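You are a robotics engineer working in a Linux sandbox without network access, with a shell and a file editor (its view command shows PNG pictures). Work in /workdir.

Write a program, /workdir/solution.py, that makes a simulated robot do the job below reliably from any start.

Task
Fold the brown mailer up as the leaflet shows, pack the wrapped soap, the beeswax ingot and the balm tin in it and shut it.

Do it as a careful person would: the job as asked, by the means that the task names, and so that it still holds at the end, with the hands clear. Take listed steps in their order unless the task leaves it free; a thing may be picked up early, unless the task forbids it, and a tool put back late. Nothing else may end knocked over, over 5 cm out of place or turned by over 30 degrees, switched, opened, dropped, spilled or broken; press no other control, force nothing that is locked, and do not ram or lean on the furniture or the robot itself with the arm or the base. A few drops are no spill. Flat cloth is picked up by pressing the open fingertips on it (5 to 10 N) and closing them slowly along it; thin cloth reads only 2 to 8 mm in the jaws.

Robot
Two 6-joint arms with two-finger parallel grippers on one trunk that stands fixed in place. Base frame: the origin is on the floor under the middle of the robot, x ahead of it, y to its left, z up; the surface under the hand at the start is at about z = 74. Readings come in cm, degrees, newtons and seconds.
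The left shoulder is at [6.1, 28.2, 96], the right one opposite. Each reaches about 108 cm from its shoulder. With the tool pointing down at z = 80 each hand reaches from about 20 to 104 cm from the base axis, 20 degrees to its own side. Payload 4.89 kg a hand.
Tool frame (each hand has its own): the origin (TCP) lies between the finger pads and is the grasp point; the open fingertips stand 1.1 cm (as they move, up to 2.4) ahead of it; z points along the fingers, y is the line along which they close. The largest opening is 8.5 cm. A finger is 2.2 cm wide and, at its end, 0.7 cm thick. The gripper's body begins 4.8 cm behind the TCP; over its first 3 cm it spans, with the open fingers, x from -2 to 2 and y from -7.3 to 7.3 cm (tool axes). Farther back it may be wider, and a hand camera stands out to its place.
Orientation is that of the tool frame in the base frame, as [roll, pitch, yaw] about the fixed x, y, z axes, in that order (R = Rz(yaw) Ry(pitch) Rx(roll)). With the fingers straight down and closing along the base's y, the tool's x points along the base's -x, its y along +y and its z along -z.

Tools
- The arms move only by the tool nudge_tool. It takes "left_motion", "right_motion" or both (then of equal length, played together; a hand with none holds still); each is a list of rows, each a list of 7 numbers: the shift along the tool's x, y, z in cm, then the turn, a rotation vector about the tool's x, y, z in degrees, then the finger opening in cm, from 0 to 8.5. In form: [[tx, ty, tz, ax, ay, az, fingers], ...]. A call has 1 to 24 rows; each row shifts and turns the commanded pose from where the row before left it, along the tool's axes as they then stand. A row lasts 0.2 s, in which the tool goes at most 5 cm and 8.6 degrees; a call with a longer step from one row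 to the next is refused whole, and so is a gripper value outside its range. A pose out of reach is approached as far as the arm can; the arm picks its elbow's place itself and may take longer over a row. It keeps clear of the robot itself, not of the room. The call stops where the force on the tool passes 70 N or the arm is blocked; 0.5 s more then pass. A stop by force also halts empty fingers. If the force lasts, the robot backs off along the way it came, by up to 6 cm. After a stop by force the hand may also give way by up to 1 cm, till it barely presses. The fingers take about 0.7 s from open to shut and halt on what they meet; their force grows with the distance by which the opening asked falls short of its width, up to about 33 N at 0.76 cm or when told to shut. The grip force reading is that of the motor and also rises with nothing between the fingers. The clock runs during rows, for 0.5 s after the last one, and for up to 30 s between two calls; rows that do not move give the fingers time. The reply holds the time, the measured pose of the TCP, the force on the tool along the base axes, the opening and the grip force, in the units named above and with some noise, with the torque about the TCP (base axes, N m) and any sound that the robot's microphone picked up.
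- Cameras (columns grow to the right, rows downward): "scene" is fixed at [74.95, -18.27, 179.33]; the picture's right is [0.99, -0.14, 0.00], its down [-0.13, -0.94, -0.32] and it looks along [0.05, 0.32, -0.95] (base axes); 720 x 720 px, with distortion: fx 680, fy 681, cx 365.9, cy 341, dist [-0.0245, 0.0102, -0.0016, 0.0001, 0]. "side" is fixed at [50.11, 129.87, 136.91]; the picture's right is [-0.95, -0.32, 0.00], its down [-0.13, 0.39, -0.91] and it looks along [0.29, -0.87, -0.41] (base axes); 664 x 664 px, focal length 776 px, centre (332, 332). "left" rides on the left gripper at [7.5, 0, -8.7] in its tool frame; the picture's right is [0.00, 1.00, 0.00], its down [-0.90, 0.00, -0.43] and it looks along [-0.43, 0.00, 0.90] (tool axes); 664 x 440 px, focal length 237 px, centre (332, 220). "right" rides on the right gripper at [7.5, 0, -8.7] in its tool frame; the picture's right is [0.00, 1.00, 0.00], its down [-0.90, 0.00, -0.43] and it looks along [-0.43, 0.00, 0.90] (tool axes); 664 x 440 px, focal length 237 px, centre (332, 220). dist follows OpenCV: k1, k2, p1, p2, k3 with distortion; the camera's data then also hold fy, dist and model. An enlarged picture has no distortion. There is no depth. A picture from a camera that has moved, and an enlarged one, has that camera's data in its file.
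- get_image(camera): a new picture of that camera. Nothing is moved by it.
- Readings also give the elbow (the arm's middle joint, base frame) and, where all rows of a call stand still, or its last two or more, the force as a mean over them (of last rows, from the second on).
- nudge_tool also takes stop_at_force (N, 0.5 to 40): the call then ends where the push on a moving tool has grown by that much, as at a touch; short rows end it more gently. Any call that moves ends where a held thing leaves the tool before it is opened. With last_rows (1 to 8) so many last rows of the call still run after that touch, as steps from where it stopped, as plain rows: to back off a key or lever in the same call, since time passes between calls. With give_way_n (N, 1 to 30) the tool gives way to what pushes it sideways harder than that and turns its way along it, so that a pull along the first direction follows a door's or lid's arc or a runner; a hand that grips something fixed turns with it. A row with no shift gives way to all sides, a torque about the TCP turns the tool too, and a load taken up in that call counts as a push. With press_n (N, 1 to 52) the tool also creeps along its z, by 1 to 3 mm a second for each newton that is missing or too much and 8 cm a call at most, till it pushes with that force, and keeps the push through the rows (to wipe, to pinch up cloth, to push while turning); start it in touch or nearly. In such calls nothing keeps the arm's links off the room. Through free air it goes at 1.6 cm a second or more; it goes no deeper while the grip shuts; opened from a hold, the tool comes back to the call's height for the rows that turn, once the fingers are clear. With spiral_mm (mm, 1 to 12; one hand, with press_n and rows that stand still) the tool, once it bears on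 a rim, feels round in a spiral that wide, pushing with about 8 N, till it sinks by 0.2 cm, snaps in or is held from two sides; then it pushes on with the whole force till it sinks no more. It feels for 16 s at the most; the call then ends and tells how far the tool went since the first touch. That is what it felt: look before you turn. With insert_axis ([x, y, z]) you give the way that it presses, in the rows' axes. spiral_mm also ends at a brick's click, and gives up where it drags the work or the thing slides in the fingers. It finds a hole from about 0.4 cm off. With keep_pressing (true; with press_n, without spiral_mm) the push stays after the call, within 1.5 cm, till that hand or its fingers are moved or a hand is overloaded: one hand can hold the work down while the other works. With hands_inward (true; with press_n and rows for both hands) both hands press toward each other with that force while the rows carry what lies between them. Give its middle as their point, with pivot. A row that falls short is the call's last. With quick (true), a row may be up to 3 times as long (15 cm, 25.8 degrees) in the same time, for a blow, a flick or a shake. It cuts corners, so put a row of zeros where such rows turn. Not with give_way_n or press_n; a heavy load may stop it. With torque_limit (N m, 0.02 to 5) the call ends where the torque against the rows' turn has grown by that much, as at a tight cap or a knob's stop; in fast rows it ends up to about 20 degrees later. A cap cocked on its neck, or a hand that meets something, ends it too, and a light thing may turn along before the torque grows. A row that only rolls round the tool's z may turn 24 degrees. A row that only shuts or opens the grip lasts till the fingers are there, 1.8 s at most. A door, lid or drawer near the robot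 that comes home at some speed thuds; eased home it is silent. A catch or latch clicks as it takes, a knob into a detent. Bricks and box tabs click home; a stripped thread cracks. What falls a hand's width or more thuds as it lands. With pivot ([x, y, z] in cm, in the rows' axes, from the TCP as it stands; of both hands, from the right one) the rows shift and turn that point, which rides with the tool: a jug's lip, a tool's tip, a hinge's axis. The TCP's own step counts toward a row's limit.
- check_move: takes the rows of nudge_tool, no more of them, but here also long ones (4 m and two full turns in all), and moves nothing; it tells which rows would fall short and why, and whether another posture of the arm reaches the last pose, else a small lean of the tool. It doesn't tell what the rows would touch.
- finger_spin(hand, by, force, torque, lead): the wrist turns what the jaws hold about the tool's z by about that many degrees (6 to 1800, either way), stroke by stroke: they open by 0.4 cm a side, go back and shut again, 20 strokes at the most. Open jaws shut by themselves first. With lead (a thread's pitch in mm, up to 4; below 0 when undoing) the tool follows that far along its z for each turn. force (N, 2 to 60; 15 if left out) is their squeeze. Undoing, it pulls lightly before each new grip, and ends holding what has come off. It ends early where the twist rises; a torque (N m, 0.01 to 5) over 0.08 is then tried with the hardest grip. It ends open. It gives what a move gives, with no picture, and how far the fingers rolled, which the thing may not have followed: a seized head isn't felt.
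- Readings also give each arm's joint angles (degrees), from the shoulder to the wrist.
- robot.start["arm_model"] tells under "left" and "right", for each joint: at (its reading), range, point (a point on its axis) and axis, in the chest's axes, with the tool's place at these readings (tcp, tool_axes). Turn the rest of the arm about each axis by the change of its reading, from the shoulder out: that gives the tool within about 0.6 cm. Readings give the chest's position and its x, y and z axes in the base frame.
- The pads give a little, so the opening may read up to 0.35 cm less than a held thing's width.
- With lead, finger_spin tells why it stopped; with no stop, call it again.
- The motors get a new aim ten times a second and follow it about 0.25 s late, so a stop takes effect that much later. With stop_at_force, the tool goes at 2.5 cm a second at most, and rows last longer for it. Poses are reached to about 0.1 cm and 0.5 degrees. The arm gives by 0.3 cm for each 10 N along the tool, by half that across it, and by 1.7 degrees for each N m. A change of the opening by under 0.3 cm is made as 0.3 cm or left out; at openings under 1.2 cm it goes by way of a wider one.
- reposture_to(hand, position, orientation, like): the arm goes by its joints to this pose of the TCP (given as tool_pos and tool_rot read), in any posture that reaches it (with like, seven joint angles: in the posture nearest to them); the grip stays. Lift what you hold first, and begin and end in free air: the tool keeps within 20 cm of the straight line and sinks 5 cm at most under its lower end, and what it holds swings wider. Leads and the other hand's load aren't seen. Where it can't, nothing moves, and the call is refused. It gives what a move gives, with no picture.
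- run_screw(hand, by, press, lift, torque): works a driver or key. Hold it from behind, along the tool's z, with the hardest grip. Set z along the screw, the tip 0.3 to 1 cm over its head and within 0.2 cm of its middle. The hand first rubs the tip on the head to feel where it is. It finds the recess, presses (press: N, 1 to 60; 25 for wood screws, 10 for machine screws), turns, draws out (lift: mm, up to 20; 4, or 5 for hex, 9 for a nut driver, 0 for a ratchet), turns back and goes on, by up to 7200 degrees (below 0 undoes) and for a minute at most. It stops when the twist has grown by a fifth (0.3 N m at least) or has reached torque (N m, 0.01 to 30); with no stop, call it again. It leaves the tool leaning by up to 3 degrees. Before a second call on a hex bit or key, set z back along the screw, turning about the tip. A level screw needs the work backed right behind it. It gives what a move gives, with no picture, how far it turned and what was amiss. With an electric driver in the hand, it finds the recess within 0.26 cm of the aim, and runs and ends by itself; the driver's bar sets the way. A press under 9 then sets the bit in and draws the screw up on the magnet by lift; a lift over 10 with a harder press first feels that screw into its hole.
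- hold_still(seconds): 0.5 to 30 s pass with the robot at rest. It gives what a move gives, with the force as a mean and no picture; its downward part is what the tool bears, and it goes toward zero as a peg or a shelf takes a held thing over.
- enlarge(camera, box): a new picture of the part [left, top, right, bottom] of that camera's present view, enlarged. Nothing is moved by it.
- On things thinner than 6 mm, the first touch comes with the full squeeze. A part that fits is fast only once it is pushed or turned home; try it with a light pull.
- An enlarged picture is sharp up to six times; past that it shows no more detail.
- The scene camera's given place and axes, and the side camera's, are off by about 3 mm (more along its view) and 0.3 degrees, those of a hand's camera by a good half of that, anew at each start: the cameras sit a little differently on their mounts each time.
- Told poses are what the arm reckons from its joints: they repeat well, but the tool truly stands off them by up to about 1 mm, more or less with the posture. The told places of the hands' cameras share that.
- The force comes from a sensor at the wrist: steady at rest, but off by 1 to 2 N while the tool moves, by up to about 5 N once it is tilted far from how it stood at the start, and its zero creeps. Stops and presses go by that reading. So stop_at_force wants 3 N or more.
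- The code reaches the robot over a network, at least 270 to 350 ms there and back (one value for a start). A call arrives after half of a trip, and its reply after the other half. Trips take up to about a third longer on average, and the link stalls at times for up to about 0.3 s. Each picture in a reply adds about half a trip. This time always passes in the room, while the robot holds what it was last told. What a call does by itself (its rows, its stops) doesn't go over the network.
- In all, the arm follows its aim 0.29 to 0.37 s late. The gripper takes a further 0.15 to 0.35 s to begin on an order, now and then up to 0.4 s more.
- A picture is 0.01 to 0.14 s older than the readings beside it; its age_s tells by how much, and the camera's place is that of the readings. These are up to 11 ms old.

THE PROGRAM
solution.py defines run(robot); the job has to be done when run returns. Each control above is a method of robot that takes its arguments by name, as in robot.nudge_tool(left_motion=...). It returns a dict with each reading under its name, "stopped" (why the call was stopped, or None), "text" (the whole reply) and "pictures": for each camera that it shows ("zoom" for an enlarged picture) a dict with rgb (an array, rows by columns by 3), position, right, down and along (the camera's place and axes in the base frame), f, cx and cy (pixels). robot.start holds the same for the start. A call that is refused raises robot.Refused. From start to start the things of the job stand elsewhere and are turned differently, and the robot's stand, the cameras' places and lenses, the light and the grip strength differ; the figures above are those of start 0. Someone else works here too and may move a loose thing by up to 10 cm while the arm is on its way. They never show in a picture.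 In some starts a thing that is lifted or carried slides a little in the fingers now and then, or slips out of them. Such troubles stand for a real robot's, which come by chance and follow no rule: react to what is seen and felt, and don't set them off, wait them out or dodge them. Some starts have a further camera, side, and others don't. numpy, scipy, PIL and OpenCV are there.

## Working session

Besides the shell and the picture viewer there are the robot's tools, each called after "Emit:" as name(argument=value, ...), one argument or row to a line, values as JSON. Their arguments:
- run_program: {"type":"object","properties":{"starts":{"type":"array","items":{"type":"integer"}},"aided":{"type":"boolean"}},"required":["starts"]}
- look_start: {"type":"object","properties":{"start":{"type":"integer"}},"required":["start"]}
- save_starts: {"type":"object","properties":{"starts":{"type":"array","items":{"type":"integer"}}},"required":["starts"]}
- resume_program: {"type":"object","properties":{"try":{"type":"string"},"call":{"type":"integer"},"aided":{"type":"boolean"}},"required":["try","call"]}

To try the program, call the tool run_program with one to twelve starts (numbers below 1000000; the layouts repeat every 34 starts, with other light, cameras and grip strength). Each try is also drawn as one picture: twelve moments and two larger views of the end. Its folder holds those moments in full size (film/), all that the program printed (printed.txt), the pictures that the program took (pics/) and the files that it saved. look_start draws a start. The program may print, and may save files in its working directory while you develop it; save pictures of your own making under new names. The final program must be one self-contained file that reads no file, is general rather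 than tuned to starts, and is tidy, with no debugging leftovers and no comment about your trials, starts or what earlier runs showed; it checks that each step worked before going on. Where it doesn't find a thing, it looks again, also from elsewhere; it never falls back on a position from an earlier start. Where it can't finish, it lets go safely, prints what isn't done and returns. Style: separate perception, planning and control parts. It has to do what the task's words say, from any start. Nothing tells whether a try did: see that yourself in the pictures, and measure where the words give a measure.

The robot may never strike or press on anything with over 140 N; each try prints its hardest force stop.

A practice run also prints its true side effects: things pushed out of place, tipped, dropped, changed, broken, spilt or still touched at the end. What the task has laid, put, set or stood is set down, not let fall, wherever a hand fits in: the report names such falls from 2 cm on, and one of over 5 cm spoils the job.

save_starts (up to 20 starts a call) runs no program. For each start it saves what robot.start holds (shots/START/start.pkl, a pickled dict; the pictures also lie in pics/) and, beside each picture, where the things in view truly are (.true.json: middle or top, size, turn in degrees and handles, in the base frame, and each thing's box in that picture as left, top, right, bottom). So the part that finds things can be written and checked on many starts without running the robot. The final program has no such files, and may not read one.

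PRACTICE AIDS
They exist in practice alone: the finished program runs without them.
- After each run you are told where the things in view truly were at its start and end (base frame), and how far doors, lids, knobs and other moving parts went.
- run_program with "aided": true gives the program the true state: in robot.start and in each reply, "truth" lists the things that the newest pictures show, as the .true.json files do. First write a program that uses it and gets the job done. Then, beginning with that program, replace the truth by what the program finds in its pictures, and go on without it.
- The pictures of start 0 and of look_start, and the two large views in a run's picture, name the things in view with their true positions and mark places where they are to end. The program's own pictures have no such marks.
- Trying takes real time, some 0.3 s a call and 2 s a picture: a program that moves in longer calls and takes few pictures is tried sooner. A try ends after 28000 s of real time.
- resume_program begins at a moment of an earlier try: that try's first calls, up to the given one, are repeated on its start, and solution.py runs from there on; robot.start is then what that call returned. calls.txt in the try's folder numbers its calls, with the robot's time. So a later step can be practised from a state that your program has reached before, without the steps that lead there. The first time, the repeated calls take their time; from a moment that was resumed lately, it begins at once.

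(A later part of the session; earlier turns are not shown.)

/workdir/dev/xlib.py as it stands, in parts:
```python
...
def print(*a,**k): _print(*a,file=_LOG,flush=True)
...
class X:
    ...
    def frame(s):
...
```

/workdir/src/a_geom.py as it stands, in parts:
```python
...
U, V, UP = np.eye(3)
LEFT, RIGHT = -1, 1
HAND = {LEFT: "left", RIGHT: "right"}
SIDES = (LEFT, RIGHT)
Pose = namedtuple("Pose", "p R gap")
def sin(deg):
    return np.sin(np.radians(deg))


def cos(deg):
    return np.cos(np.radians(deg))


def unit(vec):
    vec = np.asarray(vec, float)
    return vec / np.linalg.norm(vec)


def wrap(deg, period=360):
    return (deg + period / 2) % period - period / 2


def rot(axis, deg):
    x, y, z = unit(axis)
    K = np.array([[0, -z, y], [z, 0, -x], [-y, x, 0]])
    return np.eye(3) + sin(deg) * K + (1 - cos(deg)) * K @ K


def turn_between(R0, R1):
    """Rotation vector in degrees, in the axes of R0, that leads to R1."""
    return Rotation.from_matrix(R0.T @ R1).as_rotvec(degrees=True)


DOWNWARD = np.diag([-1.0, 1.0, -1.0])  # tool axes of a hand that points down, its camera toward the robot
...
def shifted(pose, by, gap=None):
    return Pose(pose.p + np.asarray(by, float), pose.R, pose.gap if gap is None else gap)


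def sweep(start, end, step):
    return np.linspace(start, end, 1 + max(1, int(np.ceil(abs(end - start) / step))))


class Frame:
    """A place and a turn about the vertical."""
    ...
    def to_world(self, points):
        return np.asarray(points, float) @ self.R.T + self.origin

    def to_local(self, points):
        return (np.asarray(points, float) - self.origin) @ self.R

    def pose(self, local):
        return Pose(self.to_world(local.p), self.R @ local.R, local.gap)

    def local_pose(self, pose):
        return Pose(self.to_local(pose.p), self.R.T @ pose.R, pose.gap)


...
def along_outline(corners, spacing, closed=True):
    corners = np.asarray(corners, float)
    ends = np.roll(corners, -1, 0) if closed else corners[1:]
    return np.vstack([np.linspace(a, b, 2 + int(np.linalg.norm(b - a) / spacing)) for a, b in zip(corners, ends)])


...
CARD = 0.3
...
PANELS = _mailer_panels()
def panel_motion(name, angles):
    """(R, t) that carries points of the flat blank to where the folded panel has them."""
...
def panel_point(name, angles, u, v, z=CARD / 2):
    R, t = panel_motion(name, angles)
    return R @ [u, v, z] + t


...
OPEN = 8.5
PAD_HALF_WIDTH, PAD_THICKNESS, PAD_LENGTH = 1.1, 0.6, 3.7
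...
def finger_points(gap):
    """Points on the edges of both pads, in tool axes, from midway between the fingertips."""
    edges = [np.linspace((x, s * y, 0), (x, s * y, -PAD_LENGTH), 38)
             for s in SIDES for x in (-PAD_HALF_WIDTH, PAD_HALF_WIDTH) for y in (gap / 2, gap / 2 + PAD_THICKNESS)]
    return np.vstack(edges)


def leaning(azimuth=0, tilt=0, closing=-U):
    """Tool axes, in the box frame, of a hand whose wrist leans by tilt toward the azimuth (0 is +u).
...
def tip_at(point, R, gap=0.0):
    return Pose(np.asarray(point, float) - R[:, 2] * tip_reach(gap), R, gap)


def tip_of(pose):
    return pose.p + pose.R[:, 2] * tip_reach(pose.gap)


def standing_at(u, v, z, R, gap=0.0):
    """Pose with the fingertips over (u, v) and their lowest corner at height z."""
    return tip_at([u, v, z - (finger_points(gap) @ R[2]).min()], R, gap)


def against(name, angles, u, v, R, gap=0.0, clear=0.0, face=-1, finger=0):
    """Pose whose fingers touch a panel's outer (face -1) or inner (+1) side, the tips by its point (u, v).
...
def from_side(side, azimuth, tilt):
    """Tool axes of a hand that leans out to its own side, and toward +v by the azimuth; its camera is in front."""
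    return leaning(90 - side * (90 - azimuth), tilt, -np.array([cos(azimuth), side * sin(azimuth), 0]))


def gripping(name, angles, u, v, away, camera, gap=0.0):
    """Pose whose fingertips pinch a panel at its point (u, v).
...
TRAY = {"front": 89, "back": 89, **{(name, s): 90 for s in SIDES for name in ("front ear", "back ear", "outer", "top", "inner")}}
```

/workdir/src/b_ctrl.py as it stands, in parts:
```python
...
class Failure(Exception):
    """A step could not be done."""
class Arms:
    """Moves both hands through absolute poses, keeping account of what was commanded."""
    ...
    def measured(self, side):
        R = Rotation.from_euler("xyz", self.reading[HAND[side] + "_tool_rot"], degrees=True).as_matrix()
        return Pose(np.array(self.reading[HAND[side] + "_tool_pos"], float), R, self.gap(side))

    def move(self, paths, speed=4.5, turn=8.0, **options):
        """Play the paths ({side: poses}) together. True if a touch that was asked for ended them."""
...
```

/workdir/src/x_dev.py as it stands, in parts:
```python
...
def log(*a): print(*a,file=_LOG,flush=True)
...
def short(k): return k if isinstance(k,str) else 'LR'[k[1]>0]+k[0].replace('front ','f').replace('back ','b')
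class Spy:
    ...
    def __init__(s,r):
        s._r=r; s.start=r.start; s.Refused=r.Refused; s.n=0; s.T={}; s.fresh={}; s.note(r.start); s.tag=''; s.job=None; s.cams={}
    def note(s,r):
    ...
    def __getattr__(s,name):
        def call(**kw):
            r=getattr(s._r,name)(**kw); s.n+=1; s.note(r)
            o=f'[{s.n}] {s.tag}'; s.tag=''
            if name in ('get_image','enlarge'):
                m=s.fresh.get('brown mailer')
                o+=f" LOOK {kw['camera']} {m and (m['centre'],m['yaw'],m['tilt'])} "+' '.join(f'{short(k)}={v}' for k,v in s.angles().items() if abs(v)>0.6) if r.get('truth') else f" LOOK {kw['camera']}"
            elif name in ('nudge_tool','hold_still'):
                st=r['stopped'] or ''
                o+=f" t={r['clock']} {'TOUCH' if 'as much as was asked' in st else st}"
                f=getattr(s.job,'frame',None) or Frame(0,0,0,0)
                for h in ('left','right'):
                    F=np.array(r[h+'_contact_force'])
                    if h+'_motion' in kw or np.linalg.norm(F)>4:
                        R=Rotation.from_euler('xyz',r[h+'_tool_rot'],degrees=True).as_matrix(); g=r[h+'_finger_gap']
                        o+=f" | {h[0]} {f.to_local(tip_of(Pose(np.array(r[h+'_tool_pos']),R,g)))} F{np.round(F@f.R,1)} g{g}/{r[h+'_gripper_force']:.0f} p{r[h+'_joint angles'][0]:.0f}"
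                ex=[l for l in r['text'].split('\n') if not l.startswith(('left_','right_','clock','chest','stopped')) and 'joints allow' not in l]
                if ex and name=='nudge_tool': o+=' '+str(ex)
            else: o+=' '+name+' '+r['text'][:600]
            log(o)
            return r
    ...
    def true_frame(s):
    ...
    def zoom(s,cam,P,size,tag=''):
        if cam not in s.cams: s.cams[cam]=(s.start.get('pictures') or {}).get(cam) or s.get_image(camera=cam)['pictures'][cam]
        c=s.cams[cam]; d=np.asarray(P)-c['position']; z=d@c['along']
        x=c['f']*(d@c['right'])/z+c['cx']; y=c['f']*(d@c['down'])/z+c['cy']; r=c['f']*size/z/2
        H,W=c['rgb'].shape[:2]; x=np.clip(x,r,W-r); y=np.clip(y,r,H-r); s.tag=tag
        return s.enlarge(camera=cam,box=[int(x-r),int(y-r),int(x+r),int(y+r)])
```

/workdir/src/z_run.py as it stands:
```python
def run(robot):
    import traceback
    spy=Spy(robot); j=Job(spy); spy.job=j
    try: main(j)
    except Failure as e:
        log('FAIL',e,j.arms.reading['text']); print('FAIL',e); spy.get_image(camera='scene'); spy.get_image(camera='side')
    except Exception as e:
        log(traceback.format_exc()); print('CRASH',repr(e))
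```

```bash
cd /workdir; mkdir -p src/old; cp src/y_steps.py src/old/; mv src/e[0-9]*.py src/old/
cat > src/c_plan.py <<'E'


# ============================================================================
# Planning: poses of the hands, in the box frame
# ============================================================================

def caging(s, way, clear, z):
    """Closed hand in the corner between an ear and a side strip; `way` picks the diagonal."""
    return standing_at(s * (15.75 + PAD_THICKNESS + clear), s * way * (6.45 + PAD_HALF_WIDTH + clear), z, leaning())


def seesaw(z):
    """Hand over the front wall, which overhangs the table: pressing it down lifts the far end of the blank."""
    return standing_at(3, -10.8, z, leaning(-30, 20))


def under_flap(u, z):
    return standing_at(u, 27.7, z, leaning(180, 50, -V))


def raising_back(a):
    azimuth, tilt = np.interp(a, (90, 120), (180, 130)), np.interp(a, (90, 120), (50, 25))
    u, v = np.interp(a, (120, 134), (-7, -1)), np.interp(a, (120, 134), (27.7, 18))
    return against("flap" if v > 25.64 else "lid", {"back": a, "lid": np.interp(v, (16, 27), (2, 8))}, u, v,
                   leaning(azimuth, tilt, rot(UP, azimuth) @ V))


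def raising_front(a):
    return against("front", {"front": a}, 2.8, np.interp(a, (0, 30), (-12.4, -11.6)), from_side(RIGHT, -50, 60))


def turning_ear(s, ear, a):
    way, azimuths = (-1, (-35, -22, -10, 12)) if ear == "front ear" else (1, (38, 8, -18, -28))
    return against((ear, s), {"front": 83, "back": 83, (ear, s): a}, s * 14.3, way * 9.6,
                   from_side(s, np.interp(a, (-15, 25, 70, 150), azimuths), 59))


def diagonal(s):
    return leaning(0, 0, rot(UP, s * 45) @ -U)


def lifting(s, a, edge):
    """Hand under the part of a side strip that overhangs the table's edge (at v = edge), raised by a."""
    v = edge - 0.3 - (finger_points(0) @ from_side(s, -20, 60)[1]).max() + np.interp(a, (13, 30), (0, 0.6))
    return against(("inner", s), {("outer", s): a}, s * np.interp(a, (5, 25), (23.0, 22.6)), v,
                   from_side(s, np.interp(a, (25, 80), (-20, -12)), np.interp(a, (25, 84), (60, 28))))


def rolling(s, b):
    """Open hand whose inner finger has turned the inner wall by b while the other comes down outside."""
    angles = {("outer", s): np.interp(b, (-70, -10, 20, 90, 135), (26, 86, 96, 96, 90)),
              ("top", s): np.clip(b, 0, 90), ("inner", s): max(b - 90, 0)}
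    finger = panel_point(("inner", s), angles, s * np.interp(b, (90, 150), (22.6, 23.0)), 1.5, -0.33)
    tilt = np.interp(b, (-60, 0, 60, 100, 140), (50, 25, 18, 12, 0))
    R = rot(U, 25) @ from_side(s, 0, tilt)
    if b > 90:
        outside = np.interp(b, (90, 110, 140), (13.5, 12.5, 10.5))
        gap = np.clip((outside - s * finger[0] - 0.33) / cos(tilt), 0, OPEN)
    else:
        gap = np.interp(b, (-25, 0), (0, OPEN))
    return tip_at(finger - s * R[:, 1] * (0.33 + gap / 2), R, gap)


def on_ears(s, z, gap):
    """Hand that lies across both ears of a side, its fingers' lower edges at height z over them."""
    R = leaning(90 - s * 94, 78, rot(UP, -s * 4) @ (s * V))
    return tip_at(np.array([s * 10.4, 0, z]) + R[:, 2] * 0.8 + R[:, 0] * PAD_HALF_WIDTH, R, gap)


def astride(s, z, gap, offset=0.0, tilt=0):
    """Hand astride a side wall, leaning toward the front, the lowest corner of its fingertips at height z."""
    upright = standing_at(s * (9.98 + offset), 1.5, z, rot(U, 25) @ from_side(s, 0, 0), gap)
    return Pose(upright.p, rot(V, s * tilt) @ upright.R, gap)


def holding_wall(s, z=4.0, gap=0.9):
    """Hand that pinches the front part of a side wall."""
    return standing_at(s * 9.98, -2.5, z, rot(U, 25) @ from_side(s, 0, 0), gap)


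def packing(u, v, z, gap=0.0, lean=20):
    """Hand that closes along u and leans to the front, clear of the upright lid."""
    return standing_at(u, v, z, leaning(-90, lean), gap)


def folding_wing(s, a):
    """Hand whose front finger has turned a wing by a, while the other finger backs up the lid."""
    name, angles = ("wing", s), {**TRAY, ("wing", s): a}
    R = leaning(90 - s * 90, 62, -s * V)
    Rp, t = panel_motion(name, angles)
    finger = np.array([(x, y, z) for x in (-PAD_HALF_WIDTH, PAD_HALF_WIDTH)
                       for y in (0, s * PAD_THICKNESS) for z in (0, -1.0)]) @ R.T
    spot = Rp @ [s * 13.5, 19.8, 0] + t - Rp[:, 2] * (finger @ Rp[:, 2]).max()
    behind = panel_point("lid", angles, 0, 19.8, 0)[1] + np.interp(a, (90, 130), (1.0, 0.1))
    gap = max(behind - spot[1], 0)
    return tip_at(spot + V * gap / 2, R, gap)


def folding_flap(a, gap=0.0, back=0.0):
    away = np.array([-sin(20), cos(20), 0])
    return gripping("flap", {**TRAY, "flap": a}, -2 + back * away[0], 28.3 + back * away[1], away, -U, gap)


def backstop():
    """Closed hand behind the back wall, so that the box does not slide while the flap is tucked."""
    return against("back", {"back": 91}, 7.0, 11.2, from_side(RIGHT, 15, 58), clear=-0.1)


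OVER_LID = leaning(-100, 22, V)


def tucking(lid, flap, clear=0.0):
    """Hand astride the lid's front edge: its front finger turns the flap in, the other follows the lid."""
    return against("flap", {"back": 91, "lid": lid, "flap": flap}, 1.0, 29.3, OVER_LID, 4.8, clear, finger=-1)


def shutting(lid, clear=0.0):
    """Open hand whose rear finger bears on the lid."""
    return against("lid", {"back": 90, "lid": lid}, 1.0, 22.3, OVER_LID, OPEN, clear, finger=1)
E
cat > src/y_steps.py <<'E'


STIFFNESS = 22.0  # N per cm that a hand is told to go into what it presses on
GOODS = {'wrapped soap': (7.4, 4.8, 1.9), 'beeswax ingot': (8.0, 3.2, 1.6), 'balm tin': (5.0, 5.0, 1.7)}
import pickle


class Job:
    def __init__(self, robot):
        self.robot, self.arms = robot, Arms(robot)
        self.table, self.edge = 74.0, 57.0
        self.angles = {}
        self.frame = None
        self.looks = []

    def go(self, paths, tag='', **options):
        self.robot.tag = tag
        return self.arms.move({s: [self.frame.pose(p) for p in path] for s, path in paths.items()}, **options)

    def world(self, paths, tag='', **options):
        self.robot.tag = tag
        return self.arms.move(paths, **options)

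    def at(self, side):
        return self.frame.local_pose(self.arms.commanded[side])

    def raised(self, pose, height):
        return shifted(pose, UP * max(0, height - tip_of(pose)[2]))

    def over(self, side, pose, height):
        return [self.raised(self.at(side), height), self.raised(pose, height), pose]

    def hold(self, side, u, v, R, gap, height, force=25):
        spot = standing_at(u, v, CARD, R, gap)
        self.go({side: self.over(side, shifted(spot, UP * 1.2), height)}, 'to hold')
        self.go({side: [shifted(spot, -UP * force / STIFFNESS)]}, 'hold', speed=0.5)

    def wait(self, seconds):
        self.robot.hold_still(seconds=seconds)

    def look(self, tag='', cams=('left', 'right', 'zoom'), whole=False):
        r = self.robot
        r.quiet = True
        seen, pics = {}, {}
        for cam in cams:
            reply = r.zoom('scene', self.frame.to_world((0, 6, 4)), 58) if cam == 'zoom' else r.get_image(camera=cam)
            seen.update(r.fresh)
            pics[cam] = (r.npics - 1, {k: v for k, v in list(reply['pictures'].values())[0].items() if k != 'rgb'})
        r.quiet = False
        r.fresh = seen
        self.frame = r.true_frame()
        self.angles.update(r.angles())
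        f = self.frame
        log(f'[{r.n}] LOOK {tag} ({f.origin[0]:.2f} {f.origin[1]:.2f} {f.yaw:.1f} t{r.T["brown mailer"]["tilt"]})', ' '.join(f'{short(k)}={v:.0f}' for k, v in sorted(r.angles().items(), key=lambda kv: short(kv[0])) if abs(v) > 1.5))
        self.looks.append(dict(tag=tag, pics=pics, frame=(*f.origin, f.yaw), angles=dict(self.angles), fresh=list(r.angles()), truth=dict(r.T), seen=list(seen),
                               hands={s: tuple(self.arms.measured(s)) for s in SIDES}))
        pickle.dump(self.looks, open('looks.pkl', 'wb'))

    def reaches(self, side, poses):
        track = [self.arms.commanded[side]] + poses
        rows = [[*map(float, a.R.T @ (b.p - a.p)), *map(float, turn_between(a.R, b.R)), b.gap] for a, b in zip(track, track[1:])]
        return 'fall short' not in self.robot.check_move(**{HAND[side] + '_motion': rows})['text']

    # -- steps
    def survey(self):
        r = self.robot
        self.frame = r.true_frame()
        t = r.T['beeswax ingot']
        self.board = Frame(*t['centre'][:2], 74, t['yaw'])
        self.world({s: [tip_at((50, 22 - s * 42, 88), DOWNWARD)] for s in SIDES}, 'aside')
        self.look('aside', ('scene', 'left', 'right'))
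        c = self.frame.to_world((0, 4, 0))
        for k, roll in enumerate((55, -55)):
            R = lambda s: rot(UP, s * roll) @ DOWNWARD
            self.world({s: [tip_at((min(c[0], 76) - 8, c[1] - s * 18, 96), R(s), OPEN)] for s in SIDES}, 'calibrate')
            self.look(f'calibrate{k}')

    def board_clearance(self, frame, points):
        d = np.abs(self.board.to_local(frame.to_world(points))[:, :2]) - [6.5, 13]
        return (np.linalg.norm(np.maximum(d, 0), axis=1) + np.minimum(d.max(1), 0)).min()

    def station(self):
        zone = along_outline([(26, -8, 0), (26, 8, 0), (22, 8, 0), (22, 17, 0), (16.5, 17, 0), (16.5, 26, 0)], 0.5, False)
        for y in np.arange(22, 38.0):
            goal = Frame(self.edge + 3.5, y, self.table, -90)
            if self.board_clearance(goal, zone) > 0.2:
                return goal
        raise Failure('no room')

    def cage_way(self):
        for way in ((1, -1) if wrap(self.frame.yaw + 90) < -25 else (-1, 1)):
            if self.board_clearance(self.frame, tip_of(caging(RIGHT, way, 1.2, 0))[None]) > 1.8 and all(
                    self.reaches(s, [shifted(self.frame.pose(caging(s, way, 1.2, z)), (1.5, 0, 0)) for z in (6, 0)]) for s in SIDES):
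                return way

    def drag(self, goal):
        self.go({RIGHT: [self.raised(self.at(RIGHT), 15)]})
        self.world({RIGHT: [tip_at((58, -15, 92), DOWNWARD)]})
        way = unit(goal.origin + (6, 0, 0) - self.frame.origin + (0, self.frame.origin[1] + 10 - goal.origin[1], 0))
        self.hold(LEFT, 0, 4, self.frame.R.T @ DOWNWARD, OPEN, 6, 14)
        self.world({LEFT: [shifted(self.arms.commanded[LEFT], way * 12)]}, 'drag', speed=1.0)
        self.go({LEFT: [self.raised(self.at(LEFT), 14)]})
        self.look('dragged')

    def place(self, goal):
        f = self.frame
        way = self.cage_way()
        if way is None:
            return self.drag(goal)
        self.go({s: [caging(s, way, 1.2, 6)] for s in SIDES}, 'to cage')
        self.look('over cage')
        if np.linalg.norm(self.frame.origin - f.origin) > 0.7:
            return log('MOVED')
        self.go({s: [caging(s, way, 1.2, 1.5)] for s in SIDES})
        self.go({s: [caging(s, way, 1.2, -0.25)] * 2 + [caging(s, way, 0.2, -0.25)] * 2 for s in SIDES}, 'cage', speed=0.7)
        outline = np.vstack([along_outline(np.c_[p.outline, 0 * p.outline[:, 0]], 1) for p in PANELS.values()] + [tip_of(caging(RIGHT, way, 1.5, 0))])
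        for bulge in (0, 2, 4, 6, 8):
            way_points = [Frame(*(f.origin + k * (goal.origin - f.origin) + V * bulge * min(1, 5 * k, 3 * (1 - k))),
                                f.yaw + np.clip(1.25 * k - 0.25 * (bulge > 0), 0, 1) * wrap(goal.yaw - f.yaw)) for k in np.linspace(0, 1, 16)[1:]]
            if min(self.board_clearance(w, outline) for w in way_points[2:]) > 1.5:
                break
        self.world({s: [w.pose(caging(s, way, 0.2, -0.25)) for w in way_points + [goal]] for s in SIDES}, f'carry {bulge}', speed=1.0, turn=3)
        self.frame = goal
        self.go({s: [caging(s, way, 1.0, -0.1), caging(s, way, 1.0, 4), caging(s, way, 4, 14)] for s in SIDES}, 'uncage', speed=2.5)
        self.look('placed')

    def back_wall(self, over=143):
        self.go({RIGHT: self.over(RIGHT, seesaw(1.2), 8), LEFT: self.over(LEFT, under_flap(-12, 1.5), 8)}, 'to seesaw')
        self.go({RIGHT: [seesaw(-1.3)] * 2}, 'seesaw', speed=0.4)
        self.go({LEFT: [under_flap(-7.0, 1.5)]}, 'under', speed=1.5)
        self.go({RIGHT: [seesaw(1)]}, 'let down', speed=0.4)
        self.hold(RIGHT, 2, 1, leaning(-45, 20), 0, 3)
        self.look('flap lifted')
        self.go({LEFT: [raising_back(a) for a in [*sweep(4, 75, 6), *sweep(69, 25, 7)]]}, 'break back')
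        self.hold(RIGHT, 20, 1.3, leaning(0, 15, -V), OPEN, 3, 35)
        self.look('back broken')
        self.go({LEFT: [raising_back(a) for a in sweep(25, over, 4)]}, 'fold back')
        self.wait(7)
        self.go({LEFT: [raising_back(a) for a in sweep(over, 76, 4)]}, 'ease')
        self.go({LEFT: [shifted(self.at(LEFT), (-14, 2, 0))], RIGHT: [self.raised(self.at(RIGHT), 8)]}, 'away')
        self.look('back done')

    def front_wall(self, over=147):
        start = raising_front(-18)
        self.go({LEFT: [tip_at((-22, -2, 14), leaning(180, 30))],
                 RIGHT: [tip_at((18, -14, 10), leaning(-20, 35)), shifted(start, (0, -3.5, 7)), shifted(start, (0, -3.5, 0))]}, 'before front')
        self.hold(LEFT, -7.5, 1, leaning(180, 45), 0, 0, 28)
        self.go({RIGHT: [raising_front(a) for a in sweep(-18, 45, 7)]}, 'break front')
        self.look('front broken')
        self.go({RIGHT: [raising_front(a) for a in sweep(45, over, 7)]}, f'fold front {over}')
        self.wait(7)
        self.go({RIGHT: [raising_front(a) for a in sweep(over, 75, 7)]}, 'ease')
        self.go({RIGHT: [shifted(self.at(RIGHT), (2, -3, 3)), shifted(self.at(RIGHT), (14, -3, 12))],
                 LEFT: [self.raised(self.at(LEFT), 3), tip_at((-20, -2, 12), leaning(180, 30))]})
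        self.look('front done')

    def ear(self, s, ear, over=150):
        way = -1 if ear == 'front ear' else 1
        first = self.angles.get((ear, s), 0) - 14
        start = turning_ear(s, ear, first)
        self.go({s: [shifted(start, (s * 7, way * 1, 3)), shifted(start, (s * 3, way * 0.5, 0.5)), start]}, f'to {ear}')
        self.go({s: [turning_ear(s, ear, a) for a in sweep(first, over, 10)]}, 'fold ear')
        self.wait(6)
        self.go({s: [turning_ear(s, ear, a) for a in sweep(over, 70, 12)] + [shifted(turning_ear(s, ear, 70), (s * 8, 0, 3))]}, 'ease')

    def stand_by(self, s):
        self.go({s: [self.raised(self.at(s), 10), tip_at((s * 24, -9, 10), from_side(s, -20, 40))]}, 'out')

    def ears(self, s):
        self.stand_by(s)
        self.hold(-s, -s * 2, 0, leaning(-90, 8), OPEN, 12, 35)
        self.look(f'ears held {s}')
        self.ear(s, 'front ear')
        self.ear(s, 'back ear')
        self.stand_by(s)
        self.look(f'ears done {s}')
        self.go({-s: [self.raised(self.at(-s), 12)]}, 'lift')

    def side_wall(self, s, first):
        self.go({s: [tip_at((s * 26, -6, 12), from_side(s, -20, 40), 0)]}, 'out')
        self.hold(-s, -s * (3.5 if first else 3.0), 0, diagonal(-s), 7 if first else 6, 12, 45 if first else 40)
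        self.look(f'strip held {s}')
        edge = self.frame.to_local([self.edge, self.frame.to_world([s * 23, 0, 0])[1], 74])[1]
        path = lambda a: lifting(s, a, edge)
        start = path(-4)
        self.go({s: self.over(s, shifted(start, (s * 3.5, -0.5, 0)), 6) + [start]}, 'under strip')
        self.go({s: [path(a) for a in sweep(-4, 90, 6)]}, 'lift strip')
        self.go({s: [path(a) for a in sweep(90, 42, 8)] + [shifted(path(42), (s * 3, 0, 0))]}, 'ease strip')
        self.look(f'strip free {s}')

    def roll_over(self, s, first):
        self.go({s: [shifted(rolling(s, -60), (s * 2, 0, 0))] + [rolling(s, b) for b in sweep(-60, 63, 5)]}, 'roll')
        if first:
            self.go({-s: [self.raised(self.at(-s), 10), tip_at((-s * 16, -4, 12), leaning(180, 30), OPEN),
                          shifted(on_ears(-s, 10, OPEN), (-s * 6, -2, 0)), on_ears(-s, 9, OPEN), on_ears(-s, 7.8, OPEN)]}, 'holder to ears')
            self.look('over ears')
            self.go({-s: [on_ears(-s, z, g) for z, g in ((6.9, 8.5), (6.6, 7.5), (6.25, 6.5), (5.95, 5.6))]}, 'press', speed=0.15)
        else:
            self.go({-s: [self.raised(self.at(-s), 10), tip_at((-s * 18, -4, 13), leaning(-90, 10), 5)]}, 'holder away')
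        self.look(f'half rolled {s}')
        self.go({s: [rolling(s, b) for b in sweep(63, 150, 4)]}, 'roll in')
        self.go({s: [astride(s, 1.8, 2.2, -0.6)] * 3 + [astride(s, 1.8, 0.9)._replace(gap=0)] * 4}, 'squeeze')
        for _ in range(4):
            if self.arms.gap(s) < 1.1:
                break
            self.go({s: [astride(s, 1.8, 0.9, tilt=t)._replace(gap=0) for t in (4, 8, 10, 10, 5, 0, -4, -6, -3, 0)]}, 'rock')
        else:
            self.look('not closed')
            raise Failure('not closed')
        self.look(f'squeezed {s}')
        width = self.arms.gap(s)
        for gap, force in ((width - 0.04, 30), (width + 0.15, 55)):
            self.go({s: [astride(s, 1.5, gap)] * 3}, 'ease')
            self.go({s: [astride(s, 1.0 - force / STIFFNESS, gap)] * 2}, 'seat', speed=0.3)
        self.go({s: [astride(s, 1.6, gap), astride(s, 1.6, 4), astride(s, 1.6, 4), shifted(astride(s, 9, 4), (0, -3, 0)), tip_at((s * 20, -6, 14), leaning(-90, 10), 4)],
                 -s: [self.at(-s)] * 3 + [shifted(self.at(-s), (0, 0, 2)), shifted(self.at(-s), (-s * 8, 0, 4))]}, 'away')
        self.look(f'rolled {s}')
        if self.angles['outer', s] < 85:
            raise Failure('not locked')

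    def hold_wall(self, s, press=True):
        self.go({s: self.over(s, holding_wall(s, 9, 3.2), 13) + [holding_wall(s, 4, 3.2)] + [holding_wall(s)._replace(gap=0)] * 3}, 'pinch wall')
        if press:
            self.go({s: [holding_wall(s, 3.1)._replace(gap=0)]}, 'press', speed=0.3)

    def free_wall(self, s):
        self.go({s: [holding_wall(s)._replace(gap=0)] + [holding_wall(s, 4, 3.2)] * 3 + [holding_wall(s, 9, 3.2), shifted(holding_wall(s, 13, 3.2), (s * 6, -2, 0))]}, 'free wall')

    def slide(self, s, goal):
        self.hold_wall(s, False)
        self.frame = goal
        self.go({s: [holding_wall(s)._replace(gap=0)]}, 'slide', speed=1.0, turn=3)
        self.free_wall(s)
        self.go({s: [tip_at((s * 26, -6, 18), leaning(180, 25))]})
        self.look('slid')

    def find_item(self, name, tag):
        self.look(f'{tag} {name}', ('right',))
        t = self.robot.T[name]
        return Frame(*t['centre'][:2], t['foot_top_z'][0], t['yaw'])

    def pick(self, name):
        length, width, height = GOODS[name]
        wide = min(width + 2.4, OPEN)
        self.go({RIGHT: [self.raised(self.at(RIGHT), 13), packing(23, -3, 13, wide)]}, 'beside box')
        self.look(f'goods {name}', ('scene', 'right'))
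        t = self.robot.T[name]
        spot = Frame(*t['centre'][:2], t['foot_top_z'][0], t['yaw'])
        for _ in range(3):
            for lean, heading in [(lean, h) for lean in (20, 25) for h in ([0] if length == width else sorted([wrap(spot.yaw), wrap(spot.yaw + 180)], key=lambda h: abs(h - 15)))]:
                grip = Frame(*spot.origin, heading - 90)
                grasp = lambda z, gap: grip.pose(packing(0, 0, z, gap, lean))
                if abs(heading) < 140 and self.reaches(RIGHT, [grasp(5, wide), grasp(0, wide)]):
                    break
            else:
                raise Failure('out of reach')
            self.world({RIGHT: [shifted(grasp(11, wide), (-4, 0, 0)), grasp(5, wide)]}, f'to item {lean} {heading}')
            seen = self.find_item(name, 'near')
            if np.linalg.norm(seen.origin - spot.origin) < 0.5:
                break
            log('MOVED')
            spot = seen
        self.world({RIGHT: [grasp(1.0, wide)]}, 'around', speed=1.5)
        self.world({RIGHT: [grasp(-1.0, wide)]}, 'feel', speed=0.25, stop_at_force=3)
        low = tip_of(self.arms.commanded[RIGHT])[2] - PAD_HALF_WIDTH * sin(lean) - spot.origin[2]
        self.world({RIGHT: [grasp(low + 0.3, width)._replace(gap=wide)] + [grasp(low + 0.3, width)._replace(gap=0)] * 2}, f'grip {low:.2f}')
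        self.world({RIGHT: [grasp(3.5, width)._replace(gap=0)]}, 'lift', speed=1.5)
        return lean

    def holding(self, name):
        return abs(self.arms.gap(RIGHT) - GOODS[name][1]) < 0.4

    def put(self, name, u, v, lean):
        length, width, height = GOODS[name]
        held = lambda u, v, z: packing(u, v, z, width, lean)._replace(gap=0)
        if self.holding(name):
            self.go({RIGHT: [held(23, -2, 4.5)]}, 'carry', speed=3)
        if self.holding(name):
            self.go({RIGHT: [held(19, -2, 9.0), held(u, -1, 9.0), held(u, v, 7.5), held(u, v, 2.0)]}, 'carry in', speed=3)
        if not self.holding(name):
            log('DROPPED')
            return False
        self.go({RIGHT: [held(u, v, 0)]}, 'set down', speed=0.25, stop_at_force=3)
        down = self.at(RIGHT)
        self.go({RIGHT: [shifted(down, UP * 0.05, width + 0.8)] * 2 + [packing(u, v, 3.2, width + 0.8, lean)]}, 'release', speed=1.5)
        return True

    def push_aside(self, name, s, v):
        length, width, height = GOODS[name]
        start, end = s * (2.2 - width / 2 - 1.4), s * (7.4 - width - PAD_THICKNESS)
        self.go({RIGHT: [packing(start, v, 3.4)] * 4 + [packing(start, v, 0.6)]}, 'beside', speed=1.5)
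        self.go({RIGHT: [packing(end, v, 0.6)] * 2}, 'push', speed=0.4)
        self.go({RIGHT: [packing(end - s * 0.6, v, 0.8), packing(end - s * 1.0, v, 3)]}, 'off', speed=1.5)

    def pack(self):
        for name, s, v in (('wrapped soap', LEFT, 0.4), ('balm tin', RIGHT, 1.4), ('beeswax ingot', 0, 0.3)):
            for _ in range(4):
                if self.put(name, s * 2.2, v, self.pick(name)):
                    break
            else:
                raise Failure('drops')
            if s:
                self.push_aside(name, s, v)
            self.go({RIGHT: [packing(0, 0, 10, self.at(RIGHT).gap), packing(0, -1, 13, OPEN)]}, 'out')
            self.look(f'packed {name}')
            log('   ', [(k, self.frame.to_local(self.robot.T[k]['centre']), self.robot.T[k]['yaw'], self.robot.T[k]['tilt']) for k in GOODS])
        self.go({RIGHT: [packing(23, -4, 14, 3)]})

    def wing(self, s, over=152):
        self.hold_wall(-s)
        self.look(f'wing held {s}')
        start = folding_wing(s, -20)
        self.go({s: [shifted(folding_wing(s, 0), (s * 9, -4, 1)), shifted(start, (s * 7, 0, 0)), start]}, 'behind wing')
        self.go({s: [folding_wing(s, a) for a in [*sweep(-20, 45, 7), *sweep(51, over, 6)]]}, 'fold wing')
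        self.wait(7)
        self.go({s: [folding_wing(s, a) for a in sweep(over, 76, 7)] + [shifted(folding_wing(s, 76), (s * 7, 0, 2))]}, 'ease wing')
        self.look(f'wing done {s}')

    def flap(self, over=95):
        self.go({LEFT: [shifted(self.at(LEFT), (-2, 0, 10)), shifted(folding_flap(0, 3, 7), (-5, 0, 0)), folding_flap(0, 3, 6), folding_flap(0, 3)] + [folding_flap(0)] * 3}, 'pinch flap')
        self.go({LEFT: [folding_flap(a) for a in sweep(0, over, 5)]}, 'fold flap')
        self.wait(7)
        self.go({LEFT: [folding_flap(a) for a in sweep(over, 55, 5)] + [folding_flap(55, 3)] * 3 + [folding_flap(55, 3, 7)]}, 'ease flap')
        self.look('flap done')

    def tuck(self):
        self.free_wall(RIGHT)
        stop = backstop()
        self.go({RIGHT: [shifted(stop, (12, 1, 4)), shifted(stop, (4, 1, 0)), shifted(stop, (0, 1, 0)), stop]}, 'backstop')
        L0, F0 = self.angles.get('lid', 0), self.angles['flap']
        self.go({LEFT: [shifted(tucking(L0, F0, 5), (-4, -3, 0)), tucking(L0, F0, 3), tucking(L0, F0, 0.3)]}, 'to flap')
        way = [(L0, F0), (15, 75), (33, 98), (48, 114), (60, 118), (68, 112)]
        self.go({LEFT: [tucking(*q) for a, b in zip(way, way[1:]) for q in np.linspace(a, b, 7)]}, 'tuck')
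        self.look('tucked')
        self.go({LEFT: [shutting(69)]}, 'open', speed=0.4)
        self.look('tucked open')
        self.go({LEFT: [shutting(a) for a in sweep(69, 88, 3)]}, 'shut')
        self.go({LEFT: [shutting(97)]}, 'home', speed=0.2, stop_at_force=10)
        self.wait(7)
        self.go({LEFT: [shutting(90, 2), shifted(shutting(90, 10), (-18, 0, 0))], RIGHT: [shifted(self.at(RIGHT), (1, 1.5, 0)), shifted(self.at(RIGHT), (14, 0, 10))]}, 'clear')
        self.wait(3)
        self.look('shut')
E
cat > src/e30.py <<'E'
def main(j):
    j.survey()
    goal=j.station()
    for k in range(6):
        j.place(goal)
        if np.abs(j.frame.origin-goal.origin).max()<.6 and abs(j.frame.yaw+90)<2: break
    else: raise Failure('not placed')
    j.back_wall()
    if j.angles['back']<60: raise Failure('back')
    j.front_wall()
    if j.angles['front']<60: raise Failure('front')
    j.ears(LEFT)
    j.ears(RIGHT)
    j.go({LEFT:[tip_at((-24,-6,14),leaning())]})
    for s in (RIGHT,LEFT):
        j.side_wall(s,s==RIGHT)
        j.roll_over(s,s==RIGHT)
    j.slide(LEFT,Frame(69.5,min(goal.origin[1],24),74,-90))
    j.pack()
    j.wing(RIGHT)
    j.free_wall(LEFT)
    j.wing(LEFT)
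    j.flap()
    j.tuck()
    print('DONE')
E
python3 - <<'E'
s=open('/workdir/src/x_dev.py').read()
s=s.replace("s.job=None; s.cams={}","s.job=None; s.cams={}; s.quiet=False; s.npics=0")
s=s.replace("            if name in ('get_image','enlarge'):\n","            if name in ('get_image','enlarge'):\n                s.npics+=1\n                if s.quiet: return r\n")
s=s.replace("o+=' '+name+' '+r['text'][:600]","o+=' '+name+' '+r['text'][:100]")
open('/workdir/src/x_dev.py','w').write(s)
E
cat > mk <<'E'
#!/bin/bash
cd /workdir/src; cat a_geom.py c_plan.py b_ctrl.py x_dev.py y_steps.py $1.py z_run.py > ../solution.py; cd ..; python3 -m py_compile solution.py && rm -rf __pycache__
E
./mk e30
```

```text
(no output)
```

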